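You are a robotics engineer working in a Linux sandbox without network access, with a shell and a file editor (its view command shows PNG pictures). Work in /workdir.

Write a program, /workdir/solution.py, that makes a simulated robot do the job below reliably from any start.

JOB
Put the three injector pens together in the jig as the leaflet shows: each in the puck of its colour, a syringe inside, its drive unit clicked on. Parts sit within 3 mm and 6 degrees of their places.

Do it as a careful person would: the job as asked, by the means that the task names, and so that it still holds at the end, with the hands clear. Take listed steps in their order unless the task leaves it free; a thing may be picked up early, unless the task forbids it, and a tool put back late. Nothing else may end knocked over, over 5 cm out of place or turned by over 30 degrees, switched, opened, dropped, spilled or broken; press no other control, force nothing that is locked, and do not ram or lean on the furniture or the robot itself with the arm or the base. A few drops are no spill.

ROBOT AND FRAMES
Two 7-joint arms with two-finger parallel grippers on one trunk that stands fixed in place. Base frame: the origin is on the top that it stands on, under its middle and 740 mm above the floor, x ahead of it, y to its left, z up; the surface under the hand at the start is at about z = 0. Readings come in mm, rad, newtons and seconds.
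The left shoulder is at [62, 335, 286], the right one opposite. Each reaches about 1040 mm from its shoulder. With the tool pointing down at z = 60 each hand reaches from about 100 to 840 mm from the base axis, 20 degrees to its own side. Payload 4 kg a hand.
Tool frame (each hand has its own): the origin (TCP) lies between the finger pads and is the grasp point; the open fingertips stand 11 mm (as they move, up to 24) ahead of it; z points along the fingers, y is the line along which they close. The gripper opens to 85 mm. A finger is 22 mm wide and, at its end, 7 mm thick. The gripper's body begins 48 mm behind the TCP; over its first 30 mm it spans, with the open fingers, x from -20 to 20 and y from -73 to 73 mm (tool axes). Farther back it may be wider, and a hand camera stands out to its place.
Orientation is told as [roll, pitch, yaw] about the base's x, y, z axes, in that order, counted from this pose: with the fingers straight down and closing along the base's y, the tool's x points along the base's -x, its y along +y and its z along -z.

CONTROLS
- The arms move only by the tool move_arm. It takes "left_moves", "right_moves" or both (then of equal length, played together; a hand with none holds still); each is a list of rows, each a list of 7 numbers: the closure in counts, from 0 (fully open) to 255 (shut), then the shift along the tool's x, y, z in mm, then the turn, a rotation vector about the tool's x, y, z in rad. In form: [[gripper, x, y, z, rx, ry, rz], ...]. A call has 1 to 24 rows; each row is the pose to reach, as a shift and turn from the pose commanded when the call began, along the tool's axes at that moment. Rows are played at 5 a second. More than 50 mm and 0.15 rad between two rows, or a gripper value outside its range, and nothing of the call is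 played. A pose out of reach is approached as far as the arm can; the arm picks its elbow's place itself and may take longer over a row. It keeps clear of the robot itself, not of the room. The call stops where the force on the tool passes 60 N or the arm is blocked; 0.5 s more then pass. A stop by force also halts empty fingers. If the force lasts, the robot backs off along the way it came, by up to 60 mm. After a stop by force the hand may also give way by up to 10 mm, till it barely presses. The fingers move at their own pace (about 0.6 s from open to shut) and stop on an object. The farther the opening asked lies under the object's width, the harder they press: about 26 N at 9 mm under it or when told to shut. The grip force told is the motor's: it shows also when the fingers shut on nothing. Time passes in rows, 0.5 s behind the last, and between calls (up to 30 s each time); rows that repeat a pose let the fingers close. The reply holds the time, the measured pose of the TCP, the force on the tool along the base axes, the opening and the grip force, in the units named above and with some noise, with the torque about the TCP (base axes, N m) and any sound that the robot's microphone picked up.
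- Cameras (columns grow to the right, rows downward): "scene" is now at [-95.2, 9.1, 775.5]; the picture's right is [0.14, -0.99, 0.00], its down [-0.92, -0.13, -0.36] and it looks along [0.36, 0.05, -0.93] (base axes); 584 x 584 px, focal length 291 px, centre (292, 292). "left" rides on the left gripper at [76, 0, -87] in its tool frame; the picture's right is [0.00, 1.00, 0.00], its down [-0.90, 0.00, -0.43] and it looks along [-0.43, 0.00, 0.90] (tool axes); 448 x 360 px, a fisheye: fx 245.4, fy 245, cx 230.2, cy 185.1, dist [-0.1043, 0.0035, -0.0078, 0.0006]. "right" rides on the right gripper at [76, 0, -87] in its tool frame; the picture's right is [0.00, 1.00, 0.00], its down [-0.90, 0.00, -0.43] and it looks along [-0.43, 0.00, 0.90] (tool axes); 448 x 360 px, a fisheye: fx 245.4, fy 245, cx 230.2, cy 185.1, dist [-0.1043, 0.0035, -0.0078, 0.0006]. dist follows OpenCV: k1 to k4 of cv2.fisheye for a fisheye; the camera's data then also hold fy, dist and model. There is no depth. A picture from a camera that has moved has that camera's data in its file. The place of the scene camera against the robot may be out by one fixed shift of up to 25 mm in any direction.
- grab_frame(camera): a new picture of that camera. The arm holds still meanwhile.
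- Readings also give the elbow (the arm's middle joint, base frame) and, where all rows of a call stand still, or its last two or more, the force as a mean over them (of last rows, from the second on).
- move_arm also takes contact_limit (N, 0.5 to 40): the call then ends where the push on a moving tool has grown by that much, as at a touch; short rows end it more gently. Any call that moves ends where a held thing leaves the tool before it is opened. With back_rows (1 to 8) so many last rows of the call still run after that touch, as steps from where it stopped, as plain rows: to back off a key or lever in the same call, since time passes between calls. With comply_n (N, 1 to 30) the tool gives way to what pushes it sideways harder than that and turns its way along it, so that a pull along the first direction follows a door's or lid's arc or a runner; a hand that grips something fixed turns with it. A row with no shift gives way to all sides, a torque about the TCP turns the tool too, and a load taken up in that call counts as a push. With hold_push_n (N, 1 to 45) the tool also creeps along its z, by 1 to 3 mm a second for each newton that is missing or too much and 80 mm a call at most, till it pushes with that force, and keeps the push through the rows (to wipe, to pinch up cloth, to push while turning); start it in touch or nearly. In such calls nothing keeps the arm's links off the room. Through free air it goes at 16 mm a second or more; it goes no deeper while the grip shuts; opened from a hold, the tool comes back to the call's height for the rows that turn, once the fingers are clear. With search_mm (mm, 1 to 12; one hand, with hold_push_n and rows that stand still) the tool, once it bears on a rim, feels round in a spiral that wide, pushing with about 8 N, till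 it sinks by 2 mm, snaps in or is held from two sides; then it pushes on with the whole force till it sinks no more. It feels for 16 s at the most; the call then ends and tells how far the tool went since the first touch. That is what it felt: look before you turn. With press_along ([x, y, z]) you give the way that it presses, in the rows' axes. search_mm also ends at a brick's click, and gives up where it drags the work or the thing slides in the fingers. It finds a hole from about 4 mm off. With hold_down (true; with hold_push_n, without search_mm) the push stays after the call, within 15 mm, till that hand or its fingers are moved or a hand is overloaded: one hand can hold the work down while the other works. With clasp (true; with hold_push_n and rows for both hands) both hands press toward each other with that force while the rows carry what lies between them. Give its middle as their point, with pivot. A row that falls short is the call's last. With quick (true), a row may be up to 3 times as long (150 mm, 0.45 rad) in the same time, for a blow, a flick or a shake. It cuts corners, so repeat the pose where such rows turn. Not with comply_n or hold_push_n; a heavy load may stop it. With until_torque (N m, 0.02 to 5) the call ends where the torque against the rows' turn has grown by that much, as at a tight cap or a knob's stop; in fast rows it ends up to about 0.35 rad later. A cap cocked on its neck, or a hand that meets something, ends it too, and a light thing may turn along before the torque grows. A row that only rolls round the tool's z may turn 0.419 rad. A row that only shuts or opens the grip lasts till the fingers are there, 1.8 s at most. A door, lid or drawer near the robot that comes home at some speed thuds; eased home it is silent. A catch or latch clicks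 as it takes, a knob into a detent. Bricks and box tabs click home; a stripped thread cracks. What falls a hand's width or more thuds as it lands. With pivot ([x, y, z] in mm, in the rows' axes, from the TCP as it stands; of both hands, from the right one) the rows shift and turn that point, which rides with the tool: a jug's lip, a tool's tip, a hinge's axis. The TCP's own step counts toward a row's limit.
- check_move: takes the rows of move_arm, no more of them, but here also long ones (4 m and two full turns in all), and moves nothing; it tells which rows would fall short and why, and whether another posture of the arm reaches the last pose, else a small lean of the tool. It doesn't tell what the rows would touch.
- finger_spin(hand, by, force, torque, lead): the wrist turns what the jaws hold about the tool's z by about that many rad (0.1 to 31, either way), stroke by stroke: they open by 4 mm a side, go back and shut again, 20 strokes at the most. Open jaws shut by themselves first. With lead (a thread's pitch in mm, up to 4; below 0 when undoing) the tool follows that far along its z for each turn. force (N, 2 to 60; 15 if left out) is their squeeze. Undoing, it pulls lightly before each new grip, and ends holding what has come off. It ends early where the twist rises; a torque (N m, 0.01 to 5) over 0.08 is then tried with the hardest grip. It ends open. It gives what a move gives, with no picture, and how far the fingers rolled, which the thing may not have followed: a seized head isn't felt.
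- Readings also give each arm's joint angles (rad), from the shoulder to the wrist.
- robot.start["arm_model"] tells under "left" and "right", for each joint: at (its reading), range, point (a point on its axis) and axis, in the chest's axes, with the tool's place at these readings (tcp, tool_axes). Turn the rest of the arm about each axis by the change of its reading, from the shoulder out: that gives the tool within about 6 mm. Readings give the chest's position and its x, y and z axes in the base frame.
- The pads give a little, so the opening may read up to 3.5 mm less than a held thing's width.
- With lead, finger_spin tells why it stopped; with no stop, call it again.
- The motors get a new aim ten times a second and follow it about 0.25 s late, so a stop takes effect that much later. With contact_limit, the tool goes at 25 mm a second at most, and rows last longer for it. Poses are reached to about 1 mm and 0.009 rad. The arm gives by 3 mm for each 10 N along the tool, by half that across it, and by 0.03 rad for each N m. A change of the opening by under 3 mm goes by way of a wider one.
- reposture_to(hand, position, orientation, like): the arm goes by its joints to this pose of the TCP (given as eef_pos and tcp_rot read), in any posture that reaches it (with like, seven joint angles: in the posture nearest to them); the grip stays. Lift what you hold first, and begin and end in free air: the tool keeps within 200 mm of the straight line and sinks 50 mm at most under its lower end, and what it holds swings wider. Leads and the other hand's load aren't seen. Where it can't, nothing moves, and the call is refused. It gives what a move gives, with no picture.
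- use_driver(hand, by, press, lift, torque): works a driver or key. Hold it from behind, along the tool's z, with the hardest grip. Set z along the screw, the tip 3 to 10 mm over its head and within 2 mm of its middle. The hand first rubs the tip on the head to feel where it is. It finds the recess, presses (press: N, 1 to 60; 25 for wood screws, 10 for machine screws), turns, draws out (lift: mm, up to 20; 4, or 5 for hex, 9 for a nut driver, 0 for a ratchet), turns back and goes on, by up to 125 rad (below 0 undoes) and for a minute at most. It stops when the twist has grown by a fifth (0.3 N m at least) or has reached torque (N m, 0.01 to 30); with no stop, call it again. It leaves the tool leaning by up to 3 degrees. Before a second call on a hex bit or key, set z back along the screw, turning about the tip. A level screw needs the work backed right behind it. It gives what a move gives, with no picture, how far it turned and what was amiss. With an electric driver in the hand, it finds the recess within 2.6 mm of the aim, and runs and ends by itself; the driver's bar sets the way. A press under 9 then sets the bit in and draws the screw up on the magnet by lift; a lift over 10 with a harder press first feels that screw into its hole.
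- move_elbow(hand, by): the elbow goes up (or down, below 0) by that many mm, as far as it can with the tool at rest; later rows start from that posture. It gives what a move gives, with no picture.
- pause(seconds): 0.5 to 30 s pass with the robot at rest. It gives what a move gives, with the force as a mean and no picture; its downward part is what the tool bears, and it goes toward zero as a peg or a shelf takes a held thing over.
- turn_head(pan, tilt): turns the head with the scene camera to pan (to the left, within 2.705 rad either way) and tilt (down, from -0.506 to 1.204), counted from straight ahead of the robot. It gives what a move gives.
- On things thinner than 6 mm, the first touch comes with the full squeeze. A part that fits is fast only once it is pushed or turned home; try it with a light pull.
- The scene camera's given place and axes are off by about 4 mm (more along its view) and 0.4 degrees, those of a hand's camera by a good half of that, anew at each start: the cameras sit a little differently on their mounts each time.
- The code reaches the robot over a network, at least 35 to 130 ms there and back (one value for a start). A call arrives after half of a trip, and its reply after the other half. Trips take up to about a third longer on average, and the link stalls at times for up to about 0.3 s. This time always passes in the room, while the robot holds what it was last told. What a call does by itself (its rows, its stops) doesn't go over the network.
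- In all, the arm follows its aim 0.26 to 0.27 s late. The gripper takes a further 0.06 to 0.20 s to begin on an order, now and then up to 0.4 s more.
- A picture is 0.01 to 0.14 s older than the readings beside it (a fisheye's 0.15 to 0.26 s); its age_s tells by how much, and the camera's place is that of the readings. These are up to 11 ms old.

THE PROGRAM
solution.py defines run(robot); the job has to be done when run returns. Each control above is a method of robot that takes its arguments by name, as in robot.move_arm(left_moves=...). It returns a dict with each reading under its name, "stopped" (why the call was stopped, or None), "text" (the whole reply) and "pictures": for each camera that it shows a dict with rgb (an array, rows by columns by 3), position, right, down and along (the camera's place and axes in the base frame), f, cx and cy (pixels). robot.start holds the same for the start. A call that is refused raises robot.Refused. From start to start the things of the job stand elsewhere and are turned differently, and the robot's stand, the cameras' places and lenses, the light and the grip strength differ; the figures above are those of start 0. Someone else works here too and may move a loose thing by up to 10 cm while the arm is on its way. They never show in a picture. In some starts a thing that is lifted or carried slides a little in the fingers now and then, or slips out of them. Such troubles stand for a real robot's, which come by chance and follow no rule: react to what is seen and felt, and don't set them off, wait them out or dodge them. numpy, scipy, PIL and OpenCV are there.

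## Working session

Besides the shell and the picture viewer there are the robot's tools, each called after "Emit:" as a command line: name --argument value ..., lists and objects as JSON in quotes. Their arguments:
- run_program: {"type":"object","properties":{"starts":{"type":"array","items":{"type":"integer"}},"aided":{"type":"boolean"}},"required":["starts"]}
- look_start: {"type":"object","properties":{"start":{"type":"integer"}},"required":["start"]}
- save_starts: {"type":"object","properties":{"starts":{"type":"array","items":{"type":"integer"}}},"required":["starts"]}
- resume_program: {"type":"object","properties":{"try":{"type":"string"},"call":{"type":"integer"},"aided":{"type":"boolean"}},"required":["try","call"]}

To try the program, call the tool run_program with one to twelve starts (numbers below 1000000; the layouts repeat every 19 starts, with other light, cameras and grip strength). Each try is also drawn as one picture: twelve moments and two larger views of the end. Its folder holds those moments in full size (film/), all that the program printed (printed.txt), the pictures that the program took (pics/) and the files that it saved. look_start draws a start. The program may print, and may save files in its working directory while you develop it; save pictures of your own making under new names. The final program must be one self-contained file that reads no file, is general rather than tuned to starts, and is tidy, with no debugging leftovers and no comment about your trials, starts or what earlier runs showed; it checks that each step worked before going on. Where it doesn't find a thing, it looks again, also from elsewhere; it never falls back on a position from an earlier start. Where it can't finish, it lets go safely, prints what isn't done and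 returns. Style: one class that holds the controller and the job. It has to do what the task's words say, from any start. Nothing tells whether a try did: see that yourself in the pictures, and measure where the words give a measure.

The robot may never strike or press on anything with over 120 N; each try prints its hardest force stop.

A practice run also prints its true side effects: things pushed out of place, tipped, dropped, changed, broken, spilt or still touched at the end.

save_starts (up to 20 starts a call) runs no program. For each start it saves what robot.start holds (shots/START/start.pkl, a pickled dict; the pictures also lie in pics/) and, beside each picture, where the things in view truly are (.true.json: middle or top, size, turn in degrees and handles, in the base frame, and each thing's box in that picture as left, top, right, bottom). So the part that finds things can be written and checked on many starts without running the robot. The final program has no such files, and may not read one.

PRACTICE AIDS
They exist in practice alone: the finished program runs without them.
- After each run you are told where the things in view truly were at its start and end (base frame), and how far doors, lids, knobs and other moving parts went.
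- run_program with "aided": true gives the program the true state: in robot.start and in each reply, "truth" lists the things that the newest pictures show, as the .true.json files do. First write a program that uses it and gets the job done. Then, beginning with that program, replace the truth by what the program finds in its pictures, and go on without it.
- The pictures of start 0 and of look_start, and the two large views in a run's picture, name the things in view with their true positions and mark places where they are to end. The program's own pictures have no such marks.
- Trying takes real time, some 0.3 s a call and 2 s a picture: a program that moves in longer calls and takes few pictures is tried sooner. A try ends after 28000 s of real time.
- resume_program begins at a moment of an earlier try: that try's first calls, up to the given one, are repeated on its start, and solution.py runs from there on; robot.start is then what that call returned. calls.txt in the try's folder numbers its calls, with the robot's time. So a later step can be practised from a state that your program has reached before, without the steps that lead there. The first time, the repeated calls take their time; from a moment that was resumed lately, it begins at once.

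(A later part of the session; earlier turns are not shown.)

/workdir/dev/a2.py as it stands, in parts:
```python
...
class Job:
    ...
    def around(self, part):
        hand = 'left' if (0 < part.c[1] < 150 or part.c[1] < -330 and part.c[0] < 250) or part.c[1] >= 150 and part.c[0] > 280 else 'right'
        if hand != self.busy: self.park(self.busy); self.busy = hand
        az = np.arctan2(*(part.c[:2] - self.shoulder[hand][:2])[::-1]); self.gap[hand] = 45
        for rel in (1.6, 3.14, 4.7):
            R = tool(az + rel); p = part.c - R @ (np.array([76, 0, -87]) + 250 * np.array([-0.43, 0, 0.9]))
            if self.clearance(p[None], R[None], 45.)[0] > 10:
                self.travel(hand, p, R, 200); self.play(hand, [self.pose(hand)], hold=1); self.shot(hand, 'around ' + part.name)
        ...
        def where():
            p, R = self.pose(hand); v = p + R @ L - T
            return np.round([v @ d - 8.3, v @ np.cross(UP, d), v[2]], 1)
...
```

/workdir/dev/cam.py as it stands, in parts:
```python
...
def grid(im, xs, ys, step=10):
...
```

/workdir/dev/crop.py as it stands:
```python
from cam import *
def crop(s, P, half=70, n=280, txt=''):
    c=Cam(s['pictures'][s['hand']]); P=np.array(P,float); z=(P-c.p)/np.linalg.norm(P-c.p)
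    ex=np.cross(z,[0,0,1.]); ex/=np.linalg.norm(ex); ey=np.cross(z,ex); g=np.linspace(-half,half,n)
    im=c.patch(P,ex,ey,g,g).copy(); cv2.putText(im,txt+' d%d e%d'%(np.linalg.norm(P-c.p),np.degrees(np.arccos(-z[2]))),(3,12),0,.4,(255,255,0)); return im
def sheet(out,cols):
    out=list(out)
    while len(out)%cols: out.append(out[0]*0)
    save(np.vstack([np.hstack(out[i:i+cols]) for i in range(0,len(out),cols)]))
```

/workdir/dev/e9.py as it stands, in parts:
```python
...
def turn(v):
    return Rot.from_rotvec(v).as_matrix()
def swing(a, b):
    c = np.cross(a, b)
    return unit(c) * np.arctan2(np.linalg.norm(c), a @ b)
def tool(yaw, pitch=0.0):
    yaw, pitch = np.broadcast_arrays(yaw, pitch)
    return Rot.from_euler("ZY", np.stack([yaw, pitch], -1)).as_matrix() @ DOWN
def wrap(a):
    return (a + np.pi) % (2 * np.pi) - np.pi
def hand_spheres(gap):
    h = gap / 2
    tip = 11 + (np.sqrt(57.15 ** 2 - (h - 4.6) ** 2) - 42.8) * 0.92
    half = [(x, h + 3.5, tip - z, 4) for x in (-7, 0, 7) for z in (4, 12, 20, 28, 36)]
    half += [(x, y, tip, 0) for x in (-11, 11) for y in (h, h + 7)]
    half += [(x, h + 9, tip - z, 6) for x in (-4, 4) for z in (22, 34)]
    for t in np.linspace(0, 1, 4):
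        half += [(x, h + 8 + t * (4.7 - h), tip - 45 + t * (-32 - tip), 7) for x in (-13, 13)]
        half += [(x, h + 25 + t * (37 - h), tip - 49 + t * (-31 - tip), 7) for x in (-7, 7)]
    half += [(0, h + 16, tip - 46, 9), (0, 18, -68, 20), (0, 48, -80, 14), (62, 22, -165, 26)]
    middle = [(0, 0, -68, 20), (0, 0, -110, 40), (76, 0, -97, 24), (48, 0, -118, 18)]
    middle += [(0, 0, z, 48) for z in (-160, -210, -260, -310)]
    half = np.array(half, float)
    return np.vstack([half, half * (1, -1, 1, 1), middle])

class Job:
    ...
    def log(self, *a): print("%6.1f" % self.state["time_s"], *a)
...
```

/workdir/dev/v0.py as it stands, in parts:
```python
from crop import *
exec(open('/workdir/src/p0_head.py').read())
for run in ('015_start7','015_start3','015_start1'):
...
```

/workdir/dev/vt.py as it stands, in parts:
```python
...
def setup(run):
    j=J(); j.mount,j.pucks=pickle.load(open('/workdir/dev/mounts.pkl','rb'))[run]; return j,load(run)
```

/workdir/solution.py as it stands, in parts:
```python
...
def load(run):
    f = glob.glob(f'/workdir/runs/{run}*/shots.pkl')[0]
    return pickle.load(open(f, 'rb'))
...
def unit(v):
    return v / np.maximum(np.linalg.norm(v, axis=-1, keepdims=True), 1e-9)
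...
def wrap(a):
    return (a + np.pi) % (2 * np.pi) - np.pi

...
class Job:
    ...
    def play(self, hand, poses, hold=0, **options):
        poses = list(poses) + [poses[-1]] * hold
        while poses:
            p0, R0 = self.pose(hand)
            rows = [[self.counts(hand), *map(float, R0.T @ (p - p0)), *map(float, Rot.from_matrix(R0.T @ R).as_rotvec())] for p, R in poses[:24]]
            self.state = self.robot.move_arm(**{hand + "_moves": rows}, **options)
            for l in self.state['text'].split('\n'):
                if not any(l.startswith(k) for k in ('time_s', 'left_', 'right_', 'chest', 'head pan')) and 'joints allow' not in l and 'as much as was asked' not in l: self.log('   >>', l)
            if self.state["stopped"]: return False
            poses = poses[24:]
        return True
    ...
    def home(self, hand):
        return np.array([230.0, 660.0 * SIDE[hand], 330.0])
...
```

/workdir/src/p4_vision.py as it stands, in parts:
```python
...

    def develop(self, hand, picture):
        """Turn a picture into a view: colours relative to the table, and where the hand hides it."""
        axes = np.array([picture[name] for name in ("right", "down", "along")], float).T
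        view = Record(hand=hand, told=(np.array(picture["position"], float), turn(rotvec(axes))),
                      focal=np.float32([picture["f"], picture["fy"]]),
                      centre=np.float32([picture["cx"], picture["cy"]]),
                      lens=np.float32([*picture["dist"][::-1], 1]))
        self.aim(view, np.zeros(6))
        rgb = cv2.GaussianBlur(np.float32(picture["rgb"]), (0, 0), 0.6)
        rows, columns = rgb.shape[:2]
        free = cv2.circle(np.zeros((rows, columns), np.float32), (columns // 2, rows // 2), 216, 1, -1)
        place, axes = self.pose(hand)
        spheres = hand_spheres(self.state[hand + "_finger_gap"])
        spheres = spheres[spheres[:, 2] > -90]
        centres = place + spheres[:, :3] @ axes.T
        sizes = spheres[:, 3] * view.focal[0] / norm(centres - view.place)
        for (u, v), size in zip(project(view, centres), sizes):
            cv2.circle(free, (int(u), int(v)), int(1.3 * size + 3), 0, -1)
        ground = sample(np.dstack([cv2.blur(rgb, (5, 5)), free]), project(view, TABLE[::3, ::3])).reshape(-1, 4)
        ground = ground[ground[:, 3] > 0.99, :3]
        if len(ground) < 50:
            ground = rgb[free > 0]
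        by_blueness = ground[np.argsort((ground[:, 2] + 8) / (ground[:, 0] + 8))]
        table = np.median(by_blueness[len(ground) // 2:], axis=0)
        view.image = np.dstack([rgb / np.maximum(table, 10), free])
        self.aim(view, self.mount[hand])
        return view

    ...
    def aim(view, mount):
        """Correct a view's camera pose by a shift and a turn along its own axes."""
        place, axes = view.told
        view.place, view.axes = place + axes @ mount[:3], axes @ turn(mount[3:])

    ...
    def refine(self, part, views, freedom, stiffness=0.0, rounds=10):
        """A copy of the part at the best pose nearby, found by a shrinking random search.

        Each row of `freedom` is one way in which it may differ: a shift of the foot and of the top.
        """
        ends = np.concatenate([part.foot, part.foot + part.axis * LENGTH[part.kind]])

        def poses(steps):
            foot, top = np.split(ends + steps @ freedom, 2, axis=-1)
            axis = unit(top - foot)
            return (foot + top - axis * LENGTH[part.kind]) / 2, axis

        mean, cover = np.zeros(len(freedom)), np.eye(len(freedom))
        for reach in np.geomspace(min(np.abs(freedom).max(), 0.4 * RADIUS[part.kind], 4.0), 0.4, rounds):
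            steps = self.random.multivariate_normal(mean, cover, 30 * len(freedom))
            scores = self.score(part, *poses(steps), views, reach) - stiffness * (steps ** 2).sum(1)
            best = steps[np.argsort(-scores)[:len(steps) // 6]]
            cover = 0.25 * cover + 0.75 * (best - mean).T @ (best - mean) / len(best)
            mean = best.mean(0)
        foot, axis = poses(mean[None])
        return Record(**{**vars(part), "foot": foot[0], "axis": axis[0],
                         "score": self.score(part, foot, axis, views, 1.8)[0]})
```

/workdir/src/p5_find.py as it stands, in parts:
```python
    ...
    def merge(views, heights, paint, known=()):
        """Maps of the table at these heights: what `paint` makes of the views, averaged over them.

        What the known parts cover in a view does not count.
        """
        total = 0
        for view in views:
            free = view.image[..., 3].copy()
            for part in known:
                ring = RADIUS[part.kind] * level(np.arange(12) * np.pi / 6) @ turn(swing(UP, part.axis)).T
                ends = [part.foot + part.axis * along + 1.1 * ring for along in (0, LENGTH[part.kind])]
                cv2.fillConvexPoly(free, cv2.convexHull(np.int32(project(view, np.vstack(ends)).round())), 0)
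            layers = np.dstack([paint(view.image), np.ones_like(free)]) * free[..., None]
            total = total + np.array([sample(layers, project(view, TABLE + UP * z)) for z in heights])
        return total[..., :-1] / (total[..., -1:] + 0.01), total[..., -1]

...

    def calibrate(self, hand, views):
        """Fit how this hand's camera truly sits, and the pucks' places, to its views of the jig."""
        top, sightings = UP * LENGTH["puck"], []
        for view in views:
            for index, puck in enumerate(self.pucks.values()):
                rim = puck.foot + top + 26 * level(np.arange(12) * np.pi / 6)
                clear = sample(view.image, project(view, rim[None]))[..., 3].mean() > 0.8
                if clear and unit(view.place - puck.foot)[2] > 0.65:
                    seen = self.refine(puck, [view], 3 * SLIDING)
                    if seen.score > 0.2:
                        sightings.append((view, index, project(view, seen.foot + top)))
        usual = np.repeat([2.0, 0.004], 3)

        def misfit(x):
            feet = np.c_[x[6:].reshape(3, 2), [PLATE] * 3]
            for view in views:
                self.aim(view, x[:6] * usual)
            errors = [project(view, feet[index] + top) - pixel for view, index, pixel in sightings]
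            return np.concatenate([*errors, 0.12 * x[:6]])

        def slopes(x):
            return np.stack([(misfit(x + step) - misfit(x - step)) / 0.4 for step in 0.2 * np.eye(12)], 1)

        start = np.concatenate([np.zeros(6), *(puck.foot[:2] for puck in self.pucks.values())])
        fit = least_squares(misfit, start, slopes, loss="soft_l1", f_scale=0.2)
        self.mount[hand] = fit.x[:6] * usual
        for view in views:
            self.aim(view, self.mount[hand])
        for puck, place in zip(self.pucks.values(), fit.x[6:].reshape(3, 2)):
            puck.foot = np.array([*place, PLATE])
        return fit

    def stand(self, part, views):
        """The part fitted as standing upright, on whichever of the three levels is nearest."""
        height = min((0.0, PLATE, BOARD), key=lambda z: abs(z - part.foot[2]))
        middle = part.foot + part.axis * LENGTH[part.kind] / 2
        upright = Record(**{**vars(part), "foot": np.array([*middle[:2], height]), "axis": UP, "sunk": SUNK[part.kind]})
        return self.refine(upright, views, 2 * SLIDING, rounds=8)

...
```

```bash
cd /workdir; cp -r src /tmp/src_old; cat > src/p0_head.py <<'E'
"""Assemble three injector pens in their jig with a two-armed robot.

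The hand cameras survey the table, and outline models of the parts are fitted to their pictures.
The leaflet's order is followed: all shells, all syringes, all drive units. Each part is measured
again before it is gripped and before it is put in, goes in under a force limit, and is checked
afterwards. After any mishap the table is surveyed anew and the step is repeated.

Lengths are in mm and angles in rad, in the base frame unless said otherwise. Every part is a
body of revolution; its pose is its foot (the end that is down in the finished pen) and its axis.
"""
from types import SimpleNamespace as Record

import cv2
import numpy as np
from scipy.optimize import least_squares
from scipy.spatial.transform import Rotation

X, Y, UP = np.eye(3)
DOWN = np.diag([-1.0, 1.0, -1.0])  # the tool's axes with the fingers straight down
YAWS = np.radians(np.arange(0, 360, 10))
BLOCKED = 100.0  # the cost of a pose that cannot be taken

# The robot.
SIDE = {"left": 1, "right": -1}
SHOULDER = {hand: np.array([60.0, 330.0 * side, 286.0]) for hand, side in SIDE.items()}
UPPER_ARM, FOREARM, WRIST = 420.8, 314.3, 309.5
LENS, GAZE = np.array([76.0, 0.0, -87.0]), np.array([-0.26, 0.0, 0.97])  # tool frame; past the fingers
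# Poses (x, y, z, yaw) of the left hand, mirrored for the right: where it waits, and surveys from.
PARK = (380, 590, 295, -1.6)
SURVEY = (PARK, (450, 250, 295, 3.1), (330, 0, 295, 1.6), (300, -230, 295, 1.6), (300, -230, 295, -2.1))

# The things of the job.
STEPS = ("shell", "syringe", "drive")
COLOURS = ("orange", "teal", "purple")
LENGTH = {"puck": 24.0, "shell": 90.0, "syringe": 80.0, "drive": 74.0}
RADIUS = {"puck": 22.5, "shell": 10.5, "syringe": 5.5, "drive": 10.5}
BAND = {"shell": (0.0, 37.0), "drive": (54.0, 74.0)}  # the coloured stretch
FLANGE, NECK, BORE = 7.3, 8.3, 8.7  # radii: a syringe's flange, a shell's neck, a drive unit's bore
PLATE, BOARD = 10.0, 12.0  # tops of the jig's plate and of the two boards
SUNK = {"shell": 16.0, "syringe": 38.0, "drive": 0.0}  # how much of a standing part its holder hides
SEAT = {"shell": 10.0, "syringe": 22.0, "drive": 88.0}  # heights of the feet in a finished pen
RIM = {"shell": 34.0, "syringe": 100.0, "drive": 100.0}  # heights of the rims that the feet pass
SEEN = {"puck": 0.2, "shell": 0.2, "syringe": 0.2, "drive": 0.25}  # scores of a thing that is there
# The boards: half width, half length, and their holders (offset of the row, radius, top).
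BOARDS = ((70, 105, ((-35, 15, 26), (35, 15, 26), (-35, 9.5, 48), (35, 9.5, 48))), (40, 105, ((0, 8, 24),)))
HOLDER_PITCH = 70.0
LEAFLET = Record(half_width=210.0, height=268.0, lean=0.47)

E
python - <<'E'
old=open('/tmp/src_old/p0_head.py').read()
rest=old[old.index('# Looks against'):]
rest=rest.replace('''def tool(yaw, pitch=0.0):
    """The tool's axes: fingers down, pitched about the closing line, then yawed."""
    return Rotation.from_euler("ZY", np.stack(np.broadcast_arrays(yaw, pitch), -1)).as_matrix() @ DOWN
''','''def frame(yaw, pitch=0.0):
    """The base's axes, pitched about y and then yawed."""
    return Rotation.from_euler("ZY", np.stack(np.broadcast_arrays(yaw, pitch), -1)).as_matrix()


def tool(yaw, pitch=0.0):
    """The tool's axes: fingers down, pitched about the closing line, then yawed."""
    return frame(yaw, pitch) @ DOWN


def bearing(v):
    return np.arctan2(v[..., 1], v[..., 0])


def changed(record, **changes):
    return Record(**{**vars(record), **changes})


def middle(part):
    return part.foot + part.axis * LENGTH[part.kind] / 2


def carried(part, place, axes):
    """A part that is given in the tool frame, with the tool at this pose."""
    return changed(part, foot=place + axes @ part.foot, axis=axes @ part.axis)


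def in_tool(part, place, axes):
    """The reverse of `carried`."""
    return changed(part, foot=(part.foot - place) @ axes, axis=part.axis @ axes)
''')
rest=rest.replace('''    middle = [(0, 0, -68, 20), (0, 0, -110, 40), (76, 0, -97, 24), (48, 0, -118, 18)]
    middle += [(0, 0, z, 48) for z in (-160, -210, -260, -310)]
    return np.vstack([half, np.array(half) * (1, -1, 1, 1), middle])
''','''    body = [(0, 0, -68, 20), (0, 0, -110, 40), (76, 0, -97, 24), (48, 0, -118, 18)]
    body += [(0, 0, z, 48) for z in (-160, -210, -260, -310)]
    return np.vstack([half, np.array(half) * (1, -1, 1, 1), body])


def joints(hand, place, axes):
    """The arm's joint angles for tool poses, with the elbow up, and the room that is left.

    A room of 1 or more is comfortable; below 0 the pose is out of bounds.
    """
    reach = place - WRIST * axes[..., 2] - SHOULDER[hand]
    span, azimuth, side = norm(reach), bearing(reach), SIDE[hand]
    c = np.clip(span, 120, 734)
    elbow = np.arccos((c * c - UPPER_ARM ** 2 - FOREARM ** 2) / (2 * UPPER_ARM * FOREARM))
    lift = np.arccos(reach[..., 2] / span) - np.arccos((UPPER_ARM ** 2 + c * c - FOREARM ** 2) / (2 * UPPER_ARM * c))
    m = np.swapaxes(frame(azimuth, lift + elbow), -1, -2) @ axes * (-1, -1, 1)
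    twist, bend = side * np.arctan2(m[..., 1, 2], m[..., 0, 2]), np.arccos(np.clip(m[..., 2, 2], -1, 1))
    roll = side * np.arctan2(m[..., 2, 1], -m[..., 2, 0])
    room = np.min([(span - 255) / 80, (722 - span) / 60, (lift + 0.1) / 0.35, (2.0 - abs(azimuth)) / 0.5,
                   (1.7 - abs(twist)) / 0.5, (bend - 0.3) / 0.3, (1.95 - bend) / 0.3, (2.65 - abs(roll)) / 0.6], axis=0)
    return np.stack([-side * azimuth, lift, 0 * span, elbow, twist, bend, roll], -1), room
''')
open('/workdir/src/p0_head.py','a').write(rest)
E
cat > src/p1_camera.py <<'E'


def project(view, points):
    """Pixels of these points in a hand camera's fisheye picture."""
    q = (np.float32(points) - np.float32(view.place)) @ np.float32(view.axes)
    spread = np.hypot(q[..., 0], q[..., 1]) + 1e-6
    angle = np.minimum(np.arctan2(spread, q[..., 2]), 1.35)
    bent = angle * np.polyval(view.lens, angle * angle)
    return q[..., :2] * (bent / spread)[..., None] * view.focal + view.centre


def sample(image, pixels):
    return cv2.remap(image, np.float32(pixels), None, cv2.INTER_LINEAR)


def tones(rgb):
    """Log brightness and the two log colour ratios of table-relative colours."""
    r, g, b = np.moveaxis(np.log(rgb[..., :3] + 0.07), -1, 0)
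    return np.stack([(r + g + b) / 3 - 0.07, r - g, b - g], -1)


def likeness(tone, look):
    """How well tones fit a look, from 0 to 1."""
    return np.exp(-0.5 * (((tone - look[..., 0, :]) / look[..., 1, :]) ** 2).sum(-1))


CELL = 2.5
TABLE = np.stack(np.meshgrid(np.arange(20, 680, CELL), np.arange(-590, 590, CELL), [0.0]), -1)[:, :, 0]
SLIDING = np.array([[1.0, 0, 0, 1, 0, 0], [0, 1, 0, 0, 1, 0]])  # the freedom of a thing that stands
E
cat > src/p2_motion.py <<'E'


class PenAssembler:
    """The controller and the job. One hand works at a time; the other waits at the side.

    A step that goes wrong raises RuntimeError.
    """

    def __init__(self, robot):
        self.robot, self.state = robot, robot.start
        self.random = np.random.default_rng(0)
        self.hand, self.gap = "left", 85.0
        self.aimed = self.pose()  # the pose that the working hand was last told
        self.heard = ""
        self.mount = {}  # per hand: how its camera truly sits
        self.views = []  # what was seen in and since the last survey
        self.leaflet, self.slabs, self.holders = None, [], []
        self.pucks = {}
        self.loose = []  # parts that are still to be fitted
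        self.fitted = {}  # (kind, colour of the pen): part
        self.held = None  # the part in the hand, in the tool frame
        self.unease = dict.fromkeys(SIDE, 0.0)  # grows as a hand fails, and makes plans vary

    # ------------------------------------------------------------------ moving

    def reading(self, name):
        return np.array(self.state[f"{self.hand}_{name}"], float)

    def pose(self):
        return self.reading("eef_pos"), Rotation.from_euler("xyz", self.reading("tcp_rot")).as_matrix() @ DOWN

    def take_reply(self, reply):
        """Keep the readings of a call that moved the arm, and count on from where it now is."""
        self.state, self.aimed = reply, self.pose()
        self.heard += " ".join(line for line in reply["text"].splitlines() if line.startswith("heard"))

    def play(self, poses, rest=0, **feel):
        """Move the hand through the poses, one a row. Tells whether a touch ended the move."""
        poses = list(poses) + [poses[-1]] * rest
        counts = np.interp(self.gap, [0, 35.5, 52.6, 85], [255, 150, 100, 0])
        for first in range(0, len(poses), 20):
            (origin, basis), batch = self.aimed, poses[first:first + 20]
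            rows = np.array([[counts, *(place - origin) @ basis, *rotvec(basis.T @ axes)] for place, axes in batch])
            self.take_reply(self.robot.move_arm(**{f"{self.hand}_moves": rows.tolist()}, **feel))
            stopped = self.state["stopped"]
            if stopped and (not feel or "left the tool" in stopped):
                raise RuntimeError(stopped)
            if stopped or "hold_push_n" in feel:
                return True
            (place, axes), (goal, goal_axes) = self.pose(), batch[-1]
            slip, twist = place - goal, rotvec(axes @ goal_axes.T)
            if norm(slip) < 3 and norm(twist) < 0.03:
                self.aimed = goal + 0.3 * slip, turn(0.3 * twist) @ goal_axes
            elif norm(slip) > 12 or norm(twist) > 0.1:
                raise RuntimeError("the arm fell short of its aim")
        return False

    def line(self, place, axes=None, step=25.0, rest=0, **feel):
        """Move straight to a pose. Tells whether a touch ended the move."""
        origin, basis = self.aimed
        twist = np.zeros(3) if axes is None else rotvec(axes @ basis.T)
        count = int(np.ceil(max(norm(place - origin) / step, norm(twist) / 0.09, 1)))
        shares = np.arange(1, count + 1) / count
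        return self.play([(origin + (place - origin) * t, turn(twist * t) @ basis) for t in shares], rest, **feel)

    def rise(self, height, **options):
        return self.line(self.aimed[0] + UP * height, **options)

    def settle(self, place, axes):
        """Move to a pose nearby, and once or twice more if the hand is not right there."""
        for _ in range(3):
            self.line(place, axes, step=12, rest=1)
            if norm((self.pose()[0] - place) * (1, 1, 0.5)) < 0.7:
                break

    def press(self, force, **feel):
        """Push straight down with that force."""
        self.play([self.aimed], rest=8, hold_push_n=force, press_along=(-self.aimed[1][2]).tolist(), **feel)

    def set_fingers(self, gap):
        self.gap = gap
        self.play([self.aimed], rest=2)

    def polar(self, place, axes, roll):
        """A pose as the wrist's bearing and distance from the shoulder, the tool's yaw and its lean.

        Of the yaws that differ by full turns, the one that goes with this wrist roll is given.
        """
        reach = place - WRIST * axes[:, 2] - SHOULDER[self.hand]
        lean = swing(-UP, axes[:, 2])
        about = bearing(reach) + np.pi - SIDE[self.hand] * roll
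        yaw = about + (bearing(turn(-lean) @ -axes[:, 0]) - about + np.pi) % (2 * np.pi) - np.pi
        return np.array([bearing(reach), norm(reach[:2]), yaw, *lean[:2]])

    def travel(self, place, axes):
        """Go to a pose: straight up, round the shoulder above everything, and straight down."""
        origin, basis = self.aimed
        start = self.polar(origin, basis, self.reading("joint angles")[6])
        change = self.polar(place, axes, joints(self.hand, place, axes)[0][6]) - start

        def eased(rows):
            rows = int(np.ceil(rows))
            return (1 - np.cos(np.pi * np.arange(1, rows + 1) / max(rows, 1))) / 2

        def arc(shares):
            azimuth, radius, yaw, *lean = (start + np.outer(shares, change)).T
            turns = turn(np.c_[(*lean, 0 * yaw)]) @ tool(yaw)
            places = SHOULDER[self.hand] + radius[:, None] * level(azimuth) + WRIST * turns[..., 2]
            return places * (1, 1, 0), turns

        length = 20 * norm(np.diff(arc(np.linspace(0, 1, 21))[0], axis=0)).max()
        places, turns = arc(eased(max(length / 28, (abs(change[2]) + norm(change[3:])) / 0.085, 1)))
        spheres = self.spheres()
        lowest = (turns[:, 2] @ spheres[:, :3].T - spheres[:, 3]).min()
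        height = max(origin[2], place[2], 118 - lowest)
        while height < 400 and self.clearance(places + UP * height, turns, spheres).min() < 12:
            height += 15
        up, down = height - origin[2], height - place[2]
        path = [(origin + UP * up * t, basis) for t in eased((up - 2) / 28)]
        path += zip(places + UP * height, turns)
        path += [(place + UP * down * (1 - t), axes) for t in eased(down / 28)]
        self.play(path, rest=1)
        if 0.6 < abs(self.reading("joint angles")[2]) < 1.4:
            self.take_reply(self.robot.move_elbow(hand=self.hand, by=200))
            self.line(place, axes, rest=1)

    def station(self, x, y, z, yaw):
        side = SIDE[self.hand]
        return np.array([x, y * side, z], float), tool(yaw * side)

    def unfold(self):
        """Lift the hand high and take it to its own side, with the elbow up."""
        self.rise(380 - self.aimed[0][2])
        place, axes = self.station(400, 560, 380, 3.7 - 1.5 * np.sign(self.reading("joint angles")[6]))
        self.take_reply(self.robot.reposture_to(
            hand=self.hand, position=place.tolist(), like=joints(self.hand, place, axes)[0].tolist(),
            orientation=Rotation.from_matrix(axes @ DOWN).as_euler("xyz").tolist()))

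    def park(self):
        self.gap = 0.0
        if abs(self.reading("joint angles")[2]) > 1.4:
            self.unfold()
        self.travel(*self.station(*PARK))

    def use(self, hand):
        """Make this hand the working one."""
        if hand != self.hand:
            self.park()
            self.hand = hand
            self.aimed = self.pose()
E
cat > src/p3_plan.py <<'E'

    # ------------------------------------------------------------------ planning

    def spheres(self):
        """The hand, with what it holds, as spheres in the tool frame."""
        if not self.held:
            return hand_spheres(self.gap)
        part, radius = self.held, RADIUS[self.held.kind]
        along = np.linspace(radius, LENGTH[part.kind] - radius, 7)
        return np.vstack([hand_spheres(2 * radius), np.c_[part.foot + np.outer(along, part.axis), [radius] * 7]])

    def clearance(self, places, axes, spheres, skip=None):
        """The least distance of the spheres from the things around, for each pose of the tool.

        The small spheres of the fingers may come close to a surface from above, where a touch is
        felt and does no harm, so that height counts eightfold for them.
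        """
        points = np.float32(places[:, None] + spheres[:, :3] @ np.swapaxes(axes, -1, -2))
        radii, z = spheres[:, 3], points[..., 2]
        gaps = [(-1000.0, z)]  # for each thing: how far beside it, and how far above it
        rods = [(part.foot, part.axis * LENGTH[part.kind], RADIUS[part.kind])
                for part in (*self.pucks.values(), *self.loose, *self.fitted.values())
                if part is not skip and not (skip and norm(middle(part)[:2] - middle(skip)[:2]) < 4)]
        rods += [(place * (1, 1, 0), 700 * UP, 60) for place in (0 * UP, *SHOULDER.values())]
        for foot, rod, radius in rods + self.holders:
            offset, flat = points[..., :2] - np.float32(foot[:2]), np.float32(rod[:2])
            share = np.clip(offset @ flat / (flat @ flat), 0, 1) if norm(flat) > 10 else np.float32(rod[2] > 0)
            top = foot[2] + share * rod[2] + radius * norm(flat) / norm(rod)
            gaps.append((norm(offset - share[..., None] * flat) - radius, z - top))
        for centre, yaw, half, top in self.slabs:
            gaps.append(((abs((points - centre) @ frame(yaw))[..., :2] - half).max(-1), z - top))
        if self.leaflet:
            gaps.append((self.before_leaflet(points), z - LEAFLET.height))
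        distances = [np.hypot(np.maximum(beside, 0), np.maximum(above, 0)) + np.minimum(np.maximum(beside, above), 0)
                     + 7 * (radii <= 4) * np.maximum(above - radii, 0) for beside, above in gaps]
        return (np.min(distances, axis=0) - radii).min(-1)

    def before_leaflet(self, points):
        """How far the points are in front of the leaning leaflet, or beside it."""
        x, y, z = np.moveaxis((points - self.leaflet.foot) @ frame(self.leaflet.yaw, LEAFLET.lean), -1, 0)
        return np.maximum(-x, abs(y) - LEAFLET.half_width)

    def strain(self, places, axes, gap, skip=None):
        """For each hand, the cost of these poses: little room in the arm, or little room around."""
        clear = self.clearance(places, axes, hand_spheres(gap), skip)
        costs = {}
        for hand in SIDE:
            lifted = places + UP * np.maximum(215 - places[:, 2:], 0)
            room = np.minimum(joints(hand, places, axes)[1], joints(hand, lifted, axes)[1])
            costs[hand] = (3 * np.maximum(1 - room, 0) ** 2 + 8 * np.maximum(1 - clear / 18, 0) ** 2
                           + BLOCKED * ((room < 0) | (clear < 1))
                           + self.unease[hand] * self.random.random(len(places)))
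        return costs

    @staticmethod
    def grips(part):
        """Ways to hold the part: its pose in the tool frame, the tool's pitch to it, and a cost.

        It lies either deep between the pads or, where the table is in the way, across their corner.
        """
        kind, standing = part.kind, part.axis[2] > 0.95
        by_flange = kind == "syringe" and standing
        radius = FLANGE if by_flange else RADIUS[kind]
        tip = fingertip(2 * radius)
        for size in (0, 15, 30, 45) if standing else (15, 30, 42, 52, 70, 90, 110, 130):
            for pitch in np.radians(sorted({size, -size})):
                axis = np.array([np.sin(pitch), 0, -np.cos(pitch)])
                ways = [(79.3, 11 * UP, 0.0) if by_flange else (60.0, 5 * UP, 0.0)]
                if size > 40 and not standing:
                    inward = np.sign(pitch) * np.array([np.cos(pitch), 0, np.sin(pitch)])
                    corner = np.array([11 * np.sin(2 * pitch), 0, tip])
                    farthest = 11 * abs(inward[0]) + tip * inward[2]
                    for share, cost in ((0.88, 1.0), (0.62, 2.5), (0.4, 5.0)):
                        contact = corner + inward * (farthest - share * radius - corner @ inward)
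                        ways += [(along, contact, cost + abs(along - 50) / 10) for along in (50.0, 62.0, 36.0)]
                for along, contact, cost in ways:
                    yield changed(part, foot=contact - along * axis, axis=axis, sunk=0, contact=contact, pitch=pitch,
                                  width=2 * radius, gap=2 * radius + (20 if standing else 14),
                                  cost=cost + (4 * abs(pitch) if standing else 0))

    def takes(self, part, grip):
        """The tool's poses that grip the part in this way, and their costs for each hand."""
        axes = frame(bearing(part.axis), np.arccos(np.clip(part.axis[2], -1, 1))) @ tool(YAWS, grip.pitch)
        axes = axes[(axes[:, 2, 2] < -0.5) & (abs(axes[:, 2, 1]) < 0.4)]
        if not len(axes):
            return None
        places = part.foot - axes @ grip.foot
        costs = self.strain(places, axes, grip.gap, part)
        return places, axes, {hand: cost + 5 * abs(axes[:, 2, 1]) for hand, cost in costs.items()}

    def puts(self, grip, goals, skip=None):
        """The tool's poses that bring the gripped part to one of the goals, and their costs.

        A goal is where the part's foot is to stand, or else where its middle is to lie.
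        """
        places, axes, extra = [], [], []
        for goal in goals:
            tipped = grip.pitch - np.copysign(np.pi / 2, grip.pitch)
            turns = turn(swing(tool(0, grip.pitch) @ grip.axis, UP)) @ tool(0, grip.pitch)
            turns = frame(YAWS) @ turns if goal.upright else tool(YAWS, np.clip(tipped, -0.9, 0.9))
            rise = (turns @ grip.axis)[0, 2]
            height = 0 if goal.upright else (LENGTH[grip.kind] * abs(rise) / 2 + RADIUS[grip.kind] * np.sqrt(1 - rise ** 2))
            places.append(goal.place + UP * height - turns @ (grip.foot if goal.upright else middle(grip)))
            axes.append(turns)
            extra.append(goal.cost + BLOCKED * (turns[:, 2, 2] > -0.5) + 6 * np.maximum(turns[:, 2, 2] + 0.75, 0))
        places, axes = np.concatenate(places), np.concatenate(axes)
        costs = self.strain(places, axes, grip.gap, skip)
        return places, axes, {hand: cost + np.concatenate(extra) for hand, cost in costs.items()}

    def plan(self, part, goals):
        """The easiest way to take the part to one of the goals, or None if there is none."""
        best = Record(cost=BLOCKED)
        for grip in sorted(self.grips(part), key=lambda grip: grip.cost):
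            takes = self.takes(part, grip) if grip.cost < best.cost else None
            if not takes or grip.cost + min(cost.min() for cost in takes[2].values()) > best.cost:
                continue
            put_costs = self.puts(grip, goals, part)[2]
            for hand, costs in takes[2].items():
                roll = joints(hand, *takes[:2])[0][:, 6]
                costs = costs + grip.cost + put_costs[hand].min() + 0.1 * abs(roll) + self.unease[hand] + (hand != self.hand)
                index = costs.argmin()
                if costs[index] < best.cost:
                    best = Record(cost=costs[index], hand=hand, grip=grip, place=takes[0][index], axes=takes[1][index])
        return best if best.cost < BLOCKED else None

    def plan_put(self, goals):
        """The easiest pose of the working hand that has the held part at one of the goals."""
        places, axes, costs = self.puts(self.held, goals)
        roll = joints(self.hand, places, axes)[0][:, 6]
        index = (costs[self.hand] + 0.2 * abs(roll - self.reading("joint angles")[6])).argmin()
        if costs[self.hand][index] >= BLOCKED:
            raise RuntimeError(f"no way to put the {self.held.kind} down")
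        return places[index], axes[index]

    def free_spots(self, part, upright):
        """Goals on the open table, away from the pucks."""
        places = TABLE[44:180:6, 96:380:6].reshape(-1, 3)
        probe = np.array([[0, 0, 50, 50.0], [0, 0, 100, 50.0]])
        axes = np.broadcast_to(np.eye(3), (len(places), 3, 3))
        flat = np.c_[40 * level(YAWS[::3]) + 6 * UP, [5.0] * 12]
        bare = self.clearance(places, axes, flat, part) > 0
        space = self.clearance(places, axes, probe[1:], part)
        from_jig = np.min([norm((places - puck.foot)[:, :2]) for puck in self.pucks.values()], axis=0)
        costs = 20 * ~bare + np.maximum(45 - space, 0) / 8 + np.maximum(120 - from_jig, 0) / 10
        costs += norm(places - (300, 0, 0)) / 200 + sum(self.unease.values()) * self.random.random(len(places))
        goals = []
        for _ in range(3):
            index = costs.argmin()
            goals.append(Record(place=places[index], upright=upright, cost=costs[index]))
            costs[norm(places - places[index]) < 90] = np.inf
        return goals

    def viewpoints(self, target, distances):
        """Poses from which the working hand's camera sees the target, spread round it."""
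        azimuth = bearing(target - SHOULDER[self.hand])
        for distance, about in zip(distances, np.linspace(1.2, 5.1, len(distances))):
            offsets, extras = (grid.ravel() for grid in np.meshgrid(np.linspace(-0.6, 0.6, 7), (0, 40, 80)))
            axes = tool(azimuth + SIDE[self.hand] * (about + offsets))
            places = target - axes @ LENS - (axes @ GAZE) * (distance + extras[:, None])
            costs = self.strain(places, axes, 0.0)[self.hand] + abs(offsets) + extras / 30
            if costs.min() < BLOCKED:
                yield places[costs.argmin()], axes[costs.argmin()]
E
```

```text
(no output)
```

```bash
cd /workdir/dev; cp -r /tmp/src_old /workdir/dev/src_old; sed -i "s#/workdir/src/#/workdir/dev/src_old/#g" vt.py; python - <<'E'
from vt import *
out=[]
for run in ('015_start1','015_start2','015_start5'):
    j,S=setup(run)
    for tag in ('placed orange pen shell','placed filled','over orange drive','over filled'):
        L=[s for s in S if s['tag'].startswith(tag)]
        s=L[0] if 'drive' not in tag else L[-1]
        out.append(crop(s,[*j.pucks['orange'].foot[:2],70],45,260,tag))
    s=[s for s in S if s['tag'].startswith('placed filled')][1]
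    out.append(crop(s,[*j.pucks['orange'].foot[:2],70],45,260,'next full'))
sheet(out,5)
E
```

```text
Traceback (most recent call last):
  File "<stdin>", line 7, in <module>
IndexError: list index out of range
```

View /tmp/a.png

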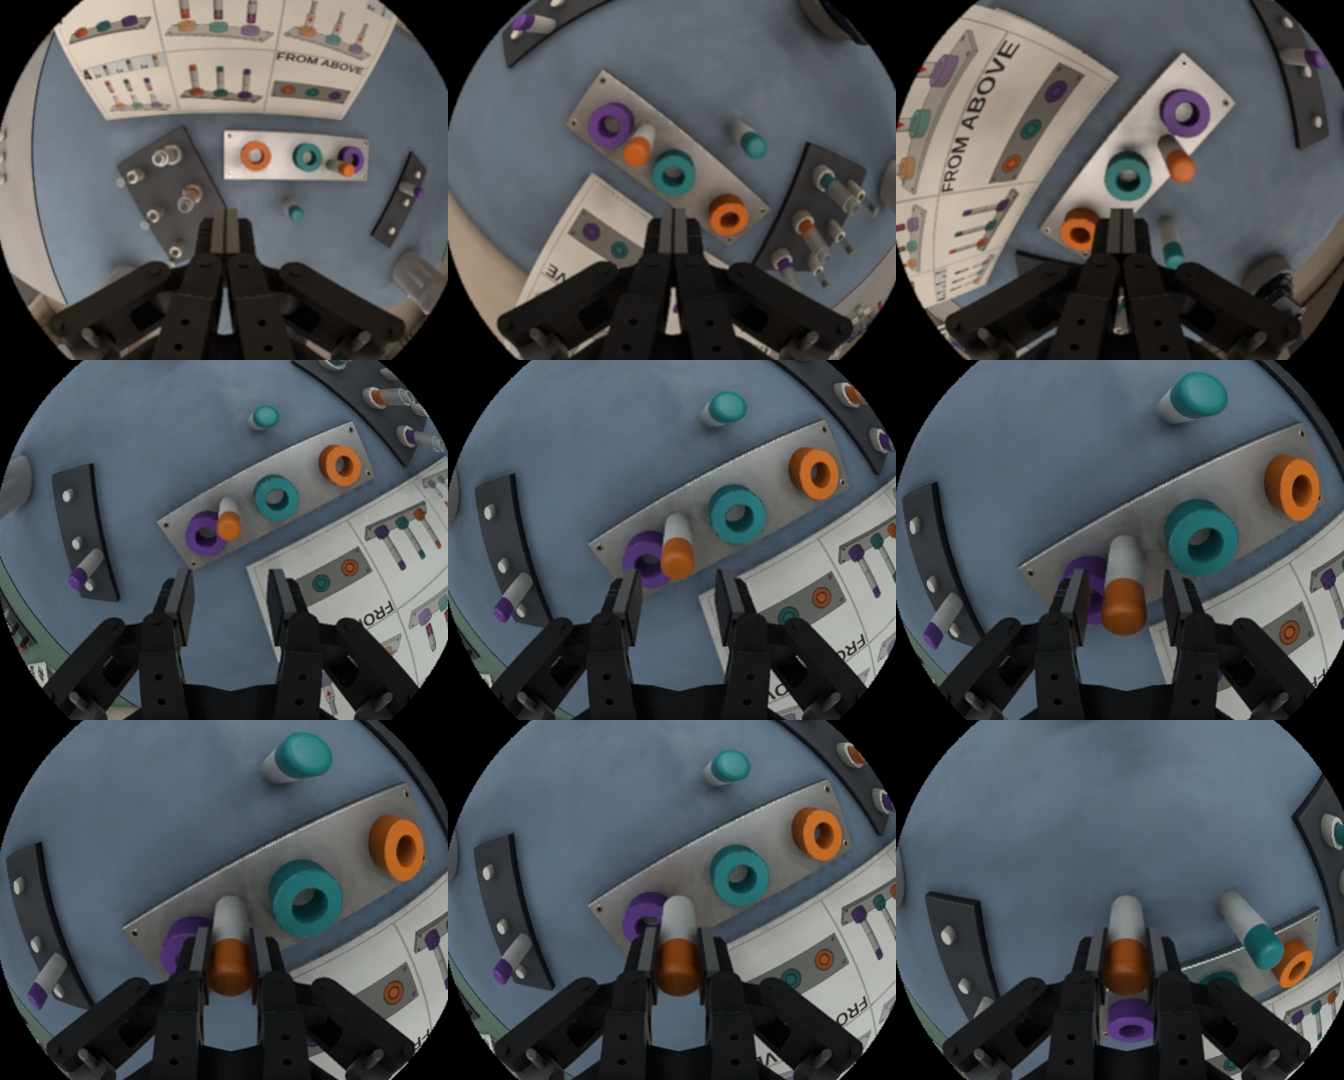

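```bash
cd /workdir/dev; rm /tmp/a.png; python - <<'E'
from vt import *
out=[]
for run in ('015_start1','015_start2','015_start5','015_start3'):
    j,S=setup(run); row=[]
    for tag,i in (('placed orange pen shell',0),('over filled',0),('placed filled',0),('over orange drive',-1),('placed filled',1)):
        L=[s for s in S if s['tag'].startswith(tag)]
        row.append(crop(L[i],[*j.pucks['orange'].foot[:2],70],42,240,tag[:12]) if len(L)>max(i,0) else np.zeros((240,240,3),np.uint8))
    out+=row
sheet(out[:15],5)
E
```

```text
(no output)
```

View /tmp/a.png

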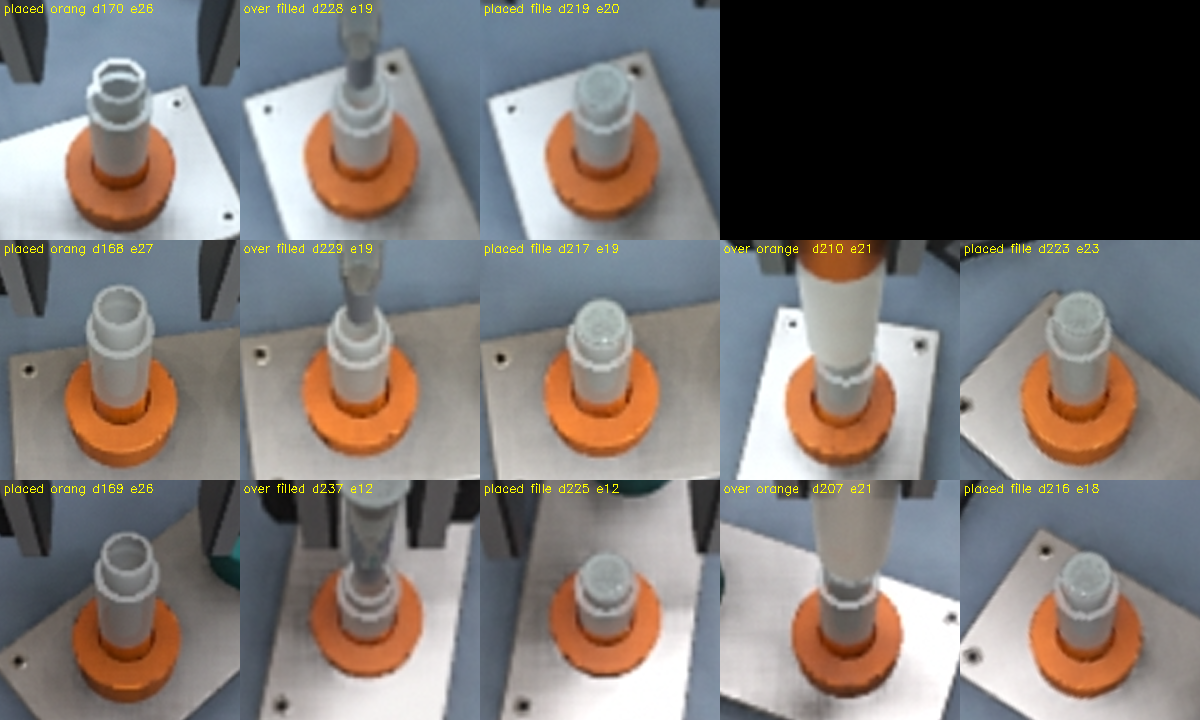

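```bash
cd /workdir; python - <<'E'
import re
p=open('src/p3_plan.py').read()
p=p.replace('''                if part is not skip and not (skip and norm(middle(part)[:2] - middle(skip)[:2]) < 4)]''','''                if part is not skip]''')
a=p.index('    def puts(self'); b=p.index('    def plan(self')
p=p[:a]+'''    @staticmethod
    def release_height(grip, goal):
        """The lowest that the foot can go at an upright goal with the fingers above its rim."""
        corners = np.array([[x, 0, fingertip(grip.width)] for x in (-11, 11)])
        return max(goal.place[2], goal.rim + 2 - ((corners - grip.foot) @ grip.axis).min())

    def puts(self, grip, goals, skip=None):
        """The tool's poses that bring the gripped part to one of the goals, and their costs."""
        places, axes, extra = [], [], []
        for goal in goals:
            if goal.upright:
                turns = tool(YAWS) @ turn(swing(grip.axis, -UP))
                places.append([*goal.place[:2], self.release_height(grip, goal)] - turns @ grip.foot)
            else:
                turns = tool(YAWS, np.clip(grip.pitch - np.copysign(np.pi / 2, grip.pitch), -0.9, 0.9))
                rise = abs(turns[0, 2] @ grip.axis)
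                height = rise * LENGTH[grip.kind] / 2 + np.sqrt(1 - rise ** 2) * (RADIUS[grip.kind] + 1)
                places.append(goal.place + UP * height - turns @ middle(grip))
            axes.append(turns)
            extra.append(goal.cost + BLOCKED * (turns[:, 2, 2] > -0.5) + 6 * np.maximum(turns[:, 2, 2] + 0.75, 0))
        places, axes = np.concatenate(places), np.concatenate(axes)
        costs = self.strain(places, axes, grip.gap, skip)
        return places, axes, {hand: cost + np.concatenate(extra) for hand, cost in costs.items()}

'''+p[b:]
p=p.replace('''        probe = np.array([[0, 0, 50, 50.0], [0, 0, 100, 50.0]])
''','').replace("probe[1:]","np.array([[0, 0, 100, 50.0]])").replace("upright=upright, cost=costs[index])","upright=upright, rim=0, cost=costs[index])")
p=p.replace('''        """The easiest pose of the working hand that has the held part at one of the goals."""
        places, axes, costs = self.puts(self.held, goals)''','''        """The easiest pose of the working hand that has the held part at one of the goals."""
        places, axes, costs = self.puts(self.held, goals)''')
open('src/p3_plan.py','w').write(p)

v=open('dev/src_old/p4_vision.py').read()
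a=v.index('    def develop'); b=v.index('    @staticmethod\n    def aim')
v=v[:a]+'''    def look(self):
        """A view from the working hand: colours relative to the table, and where the hand hides it."""
        picture = self.robot.grab_frame(camera=self.hand)["pictures"][self.hand]
        axes = np.array([picture[name] for name in ("right", "down", "along")], float).T
        view = Record(told=(np.array(picture["position"], float), turn(rotvec(axes))),
                      focal=np.float32([picture["f"], picture["fy"]]),
                      centre=np.float32([picture["cx"], picture["cy"]]),
                      lens=np.float32([*picture["dist"][::-1], 1]))
        self.aim(view, self.mount.get(self.hand, np.zeros(6)))
        rgb = cv2.GaussianBlur(np.float32(picture["rgb"]), (0, 0), 0.6)
        rows, columns = rgb.shape[:2]
        free = cv2.circle(np.zeros((rows, columns), np.float32), (columns // 2, rows // 2), 216, 1, -1)
        place, axes = self.pose()
        spheres = hand_spheres(self.reading("finger_gap"))
        spheres = spheres[spheres[:, 2] > -90]
        centres = place + spheres[:, :3] @ axes.T
        sizes = 1.3 * spheres[:, 3] * view.focal[0] / norm(centres - view.place) + 3
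        discs = np.int32(project(view, centres)[:, None] + sizes[:, None, None] * level(YAWS[::3])[:, :2])
        links = [discs[(spheres[:, 2] < -15) & (side * spheres[:, 1] > 0)].reshape(-1, 2) for side in (1, -1)]
        for shape in (*discs, *links):
            cv2.fillConvexPoly(free, cv2.convexHull(shape), 0)
        ground = sample(np.dstack([cv2.blur(rgb, (5, 5)), free]), project(view, TABLE[::3, ::3])).reshape(-1, 4)
        ground = ground[ground[:, 3] > 0.99, :3]
        if len(ground) < 50:
            ground = rgb[free > 0]
        by_blueness = ground[np.argsort((ground[:, 2] + 8) / (ground[:, 0] + 8))]
        table = np.median(by_blueness[len(ground) // 2:], axis=0)
        view.image = np.dstack([rgb / np.maximum(table, 10), free])
        return view

'''+v[b:]
v=v.replace('''    @staticmethod
    def score(''','''    @staticmethod
    def without(view, parts):
        """The view with what these parts cover left out."""
        free = view.image[..., 3].copy()
        for part in parts:
            ring = (RADIUS[part.kind] + 1.5) * level(YAWS[::3]) @ turn(swing(UP, part.axis)).T
            ends = np.vstack([part.foot + part.axis * along + ring for along in (0, LENGTH[part.kind])])
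            cv2.fillConvexPoly(free, cv2.convexHull(np.int32(project(view, ends).round())), 0)
        return changed(view, image=np.dstack([view.image[..., :3], free]))

    @staticmethod
    def nearest(views, point, count=6):
        """The nearest of the views that show this point."""
        return sorted(views, key=lambda view: norm(view.place - point)
                      + 1000 * (1 - sample(view.image, project(view, point[None, None]))[0, 0, 3]))[:count]

    @staticmethod
    def score(''')
v=v.replace('''        ends = np.concatenate([part.foot''','''        views = self.nearest(views, middle(part))
        ends = np.concatenate([part.foot''')
v=v.replace('''        return Record(**{**vars(part), "foot": foot[0], "axis": axis[0],
                         "score": self.score(part, foot, axis, views, 1.8)[0]})
''','''        return changed(part, foot=foot[0], axis=axis[0], score=self.score(part, foot, axis, views, 1.8)[0])

    def stand(self, part, views):
        """The part fitted as standing upright, on whichever of the three levels is nearest."""
        height = min((0.0, PLATE, BOARD), key=lambda z: abs(z - part.foot[2]))
        sunk = SUNK[part.kind] if height else 0
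        return self.refine(changed(part, foot=np.array([*middle(part)[:2], height]), axis=UP, sunk=sunk),
                           views, 2 * SLIDING, rounds=8)

    def fit_freely(self, part, views, spread, stiffness=0.0):
        """The part fitted in all five ways in which it can differ."""
        across = turn(swing(UP, part.axis)).T[:2]
        freedom = np.vstack([np.c_[across, 0 * across], np.c_[0 * across, across], np.tile(part.axis, 2)])
        fitted = self.refine(part, views, spread * freedom, stiffness, rounds=12)
        return self.stand(fitted, views) if fitted.axis[2] > 0.99 and fitted.foot[2] < 20 else fitted

    def measure(self, part, views):
        """The part fitted anew to close views, in the ways in which a resting part can differ."""
        if part.axis[2] < 1:
            return self.fit_freely(part, views + self.nearest(self.views, middle(part), 3), 1.5, 0.001)
        return self.refine(part, views, 3 * SLIDING)

    def measure_held(self, view):
        """Find how the held part now sits in the fingers, in which it may slide and swivel."""
        place, axes = self.pose()
        part, contact, hinge = carried(self.held, place, axes), place + axes @ self.held.contact, axes[:, 1]
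        slides, swivels = (grid.ravel() for grid in np.meshgrid(np.arange(-24, 25, 3), np.arange(-12, 13) * 0.05))
        turns = turn(np.outer(swivels, hinge))
        feet = contact + turns @ (part.foot - contact) + slides[:, None] * (turns @ part.axis)
        scores = self.score(part, feet, turns @ part.axis, [view], 2.0) - abs(slides) / 400 - abs(swivels) / 5
        part = changed(part, foot=feet[scores.argmax()], axis=turns[scores.argmax()] @ part.axis)
        sideways = np.cross(hinge, part.axis)
        ends = part.foot + np.outer((0, LENGTH[part.kind]), part.axis) - contact
        freedom = [np.tile(shift, 2) for shift in (3 * part.axis, 0.8 * sideways, 0.4 * hinge)]
        freedom += [np.cross(spin, ends).ravel() for spin in (0.03 * hinge, 0.02 * sideways)]
        part = self.refine(part, [view], np.array(freedom), 0.002, rounds=12)
        if part.score < SEEN[part.kind] / 2:
            raise RuntimeError(f"the {part.kind} is not seen in the fingers")
        self.held = in_tool(part, place, axes)

    @staticmethod
    def neck_is_open(shell, views):
        """Whether a shell's neck shows as a bright ring round a hole, which a syringe's flange covers."""
        rings = shell.foot + UP * LENGTH["shell"] + np.array([4.0, 7.0])[:, None, None] * level(YAWS)
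        tone = np.mean([np.median(tones(sample(view.image, project(view, rings))), axis=1) for view in views], axis=0)
        return tone[1, 0] - tone[0, 0] > 0.1
''')
open('src/p4_vision.py','w').write(v)

f=open('dev/src_old/p5_find.py').read()
cal=f[f.index('    def calibrate'):f.index('    def stand')]
cal=cal.replace('def calibrate(self, hand, views):','def calibrate(self, views):').replace("how this hand's camera","how the working hand's camera").replace('self.mount[hand]','self.mount[self.hand]').replace('        return fit\n','').replace('level(np.arange(12) * np.pi / 6)','level(YAWS[::3])').replace('seen.score > 0.2','seen.score > SEEN["puck"]')
cal=cal.replace('''        usual = np''','''        if len(sightings) < 6:
            raise RuntimeError("too few clear sights of the pucks")
        usual = np''')
open('src/p5_find.py','w').write('''
    # ------------------------------------------------------------------ finding

    @staticmethod
    def merge(views, height, paint):
        """A map of the table at this height: what `paint` makes of the views, averaged over them.

        It fades where few of them see the place.
        """
        total = 0
        for view in views:
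            seen = sample(view.image, project(view, TABLE + UP * height))
            total = total + np.dstack([paint(tones(seen)), np.ones_like(seen[..., 3])]) * (seen[..., 3:] > 0.99)
        return total[..., :-1] / (total[..., -1:] + 0.4)

    def material_map(self, views, height, material):
        """How much the views agree on finding this material at each place."""
        votes = self.merge(views, height, lambda tone: likeness(tone, np.float32(LOOK[material])))[..., 0]
        return votes * (self.before_leaflet(TABLE + UP * height) > 3)

    @staticmethod
    def respond(votes, stencil, size, yaw):
        """How a map responds to a stencil, a function of two lengths, at each place."""
        x, y = np.meshgrid(*[np.arange(-size, size + 1, CELL)] * 2)
        return cv2.filter2D(votes, -1, np.float32(stencil(x * np.cos(yaw) + y * np.sin(yaw), y * np.cos(yaw) - x * np.sin(yaw))))

    @staticmethod
    def peaks(maps, count, apart):
        """The strongest separate peaks of a stack of table maps, as (layer, place)."""
        best, layer, found = np.max(maps, 0).ravel(), np.argmax(maps, 0).ravel(), []
        places = TABLE.reshape(-1, 3)
        for _ in range(count):
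            index = best.argmax()
            found.append((layer[index], places[index]))
            best[norm(places - places[index]) < apart] = -np.inf
        return found

    def match(self, votes, stencil, size, yaws):
        """The place and the yaw at which a stencil fits a map best."""
        layer, place = self.peaks([self.respond(votes, stencil, size, yaw) for yaw in yaws], 1, 0)[0]
        return place, yaws[layer]

    def find_leaflet(self, views):
        """The leaflet's lower edge: paper behind a line of its width, and none before or beside it."""
        paper = self.merge(views, 0, lambda tone: np.clip((tone[..., 1] - tone[..., 2]) / 0.2, 0, 1) * (tone[..., 0] > -0.1))

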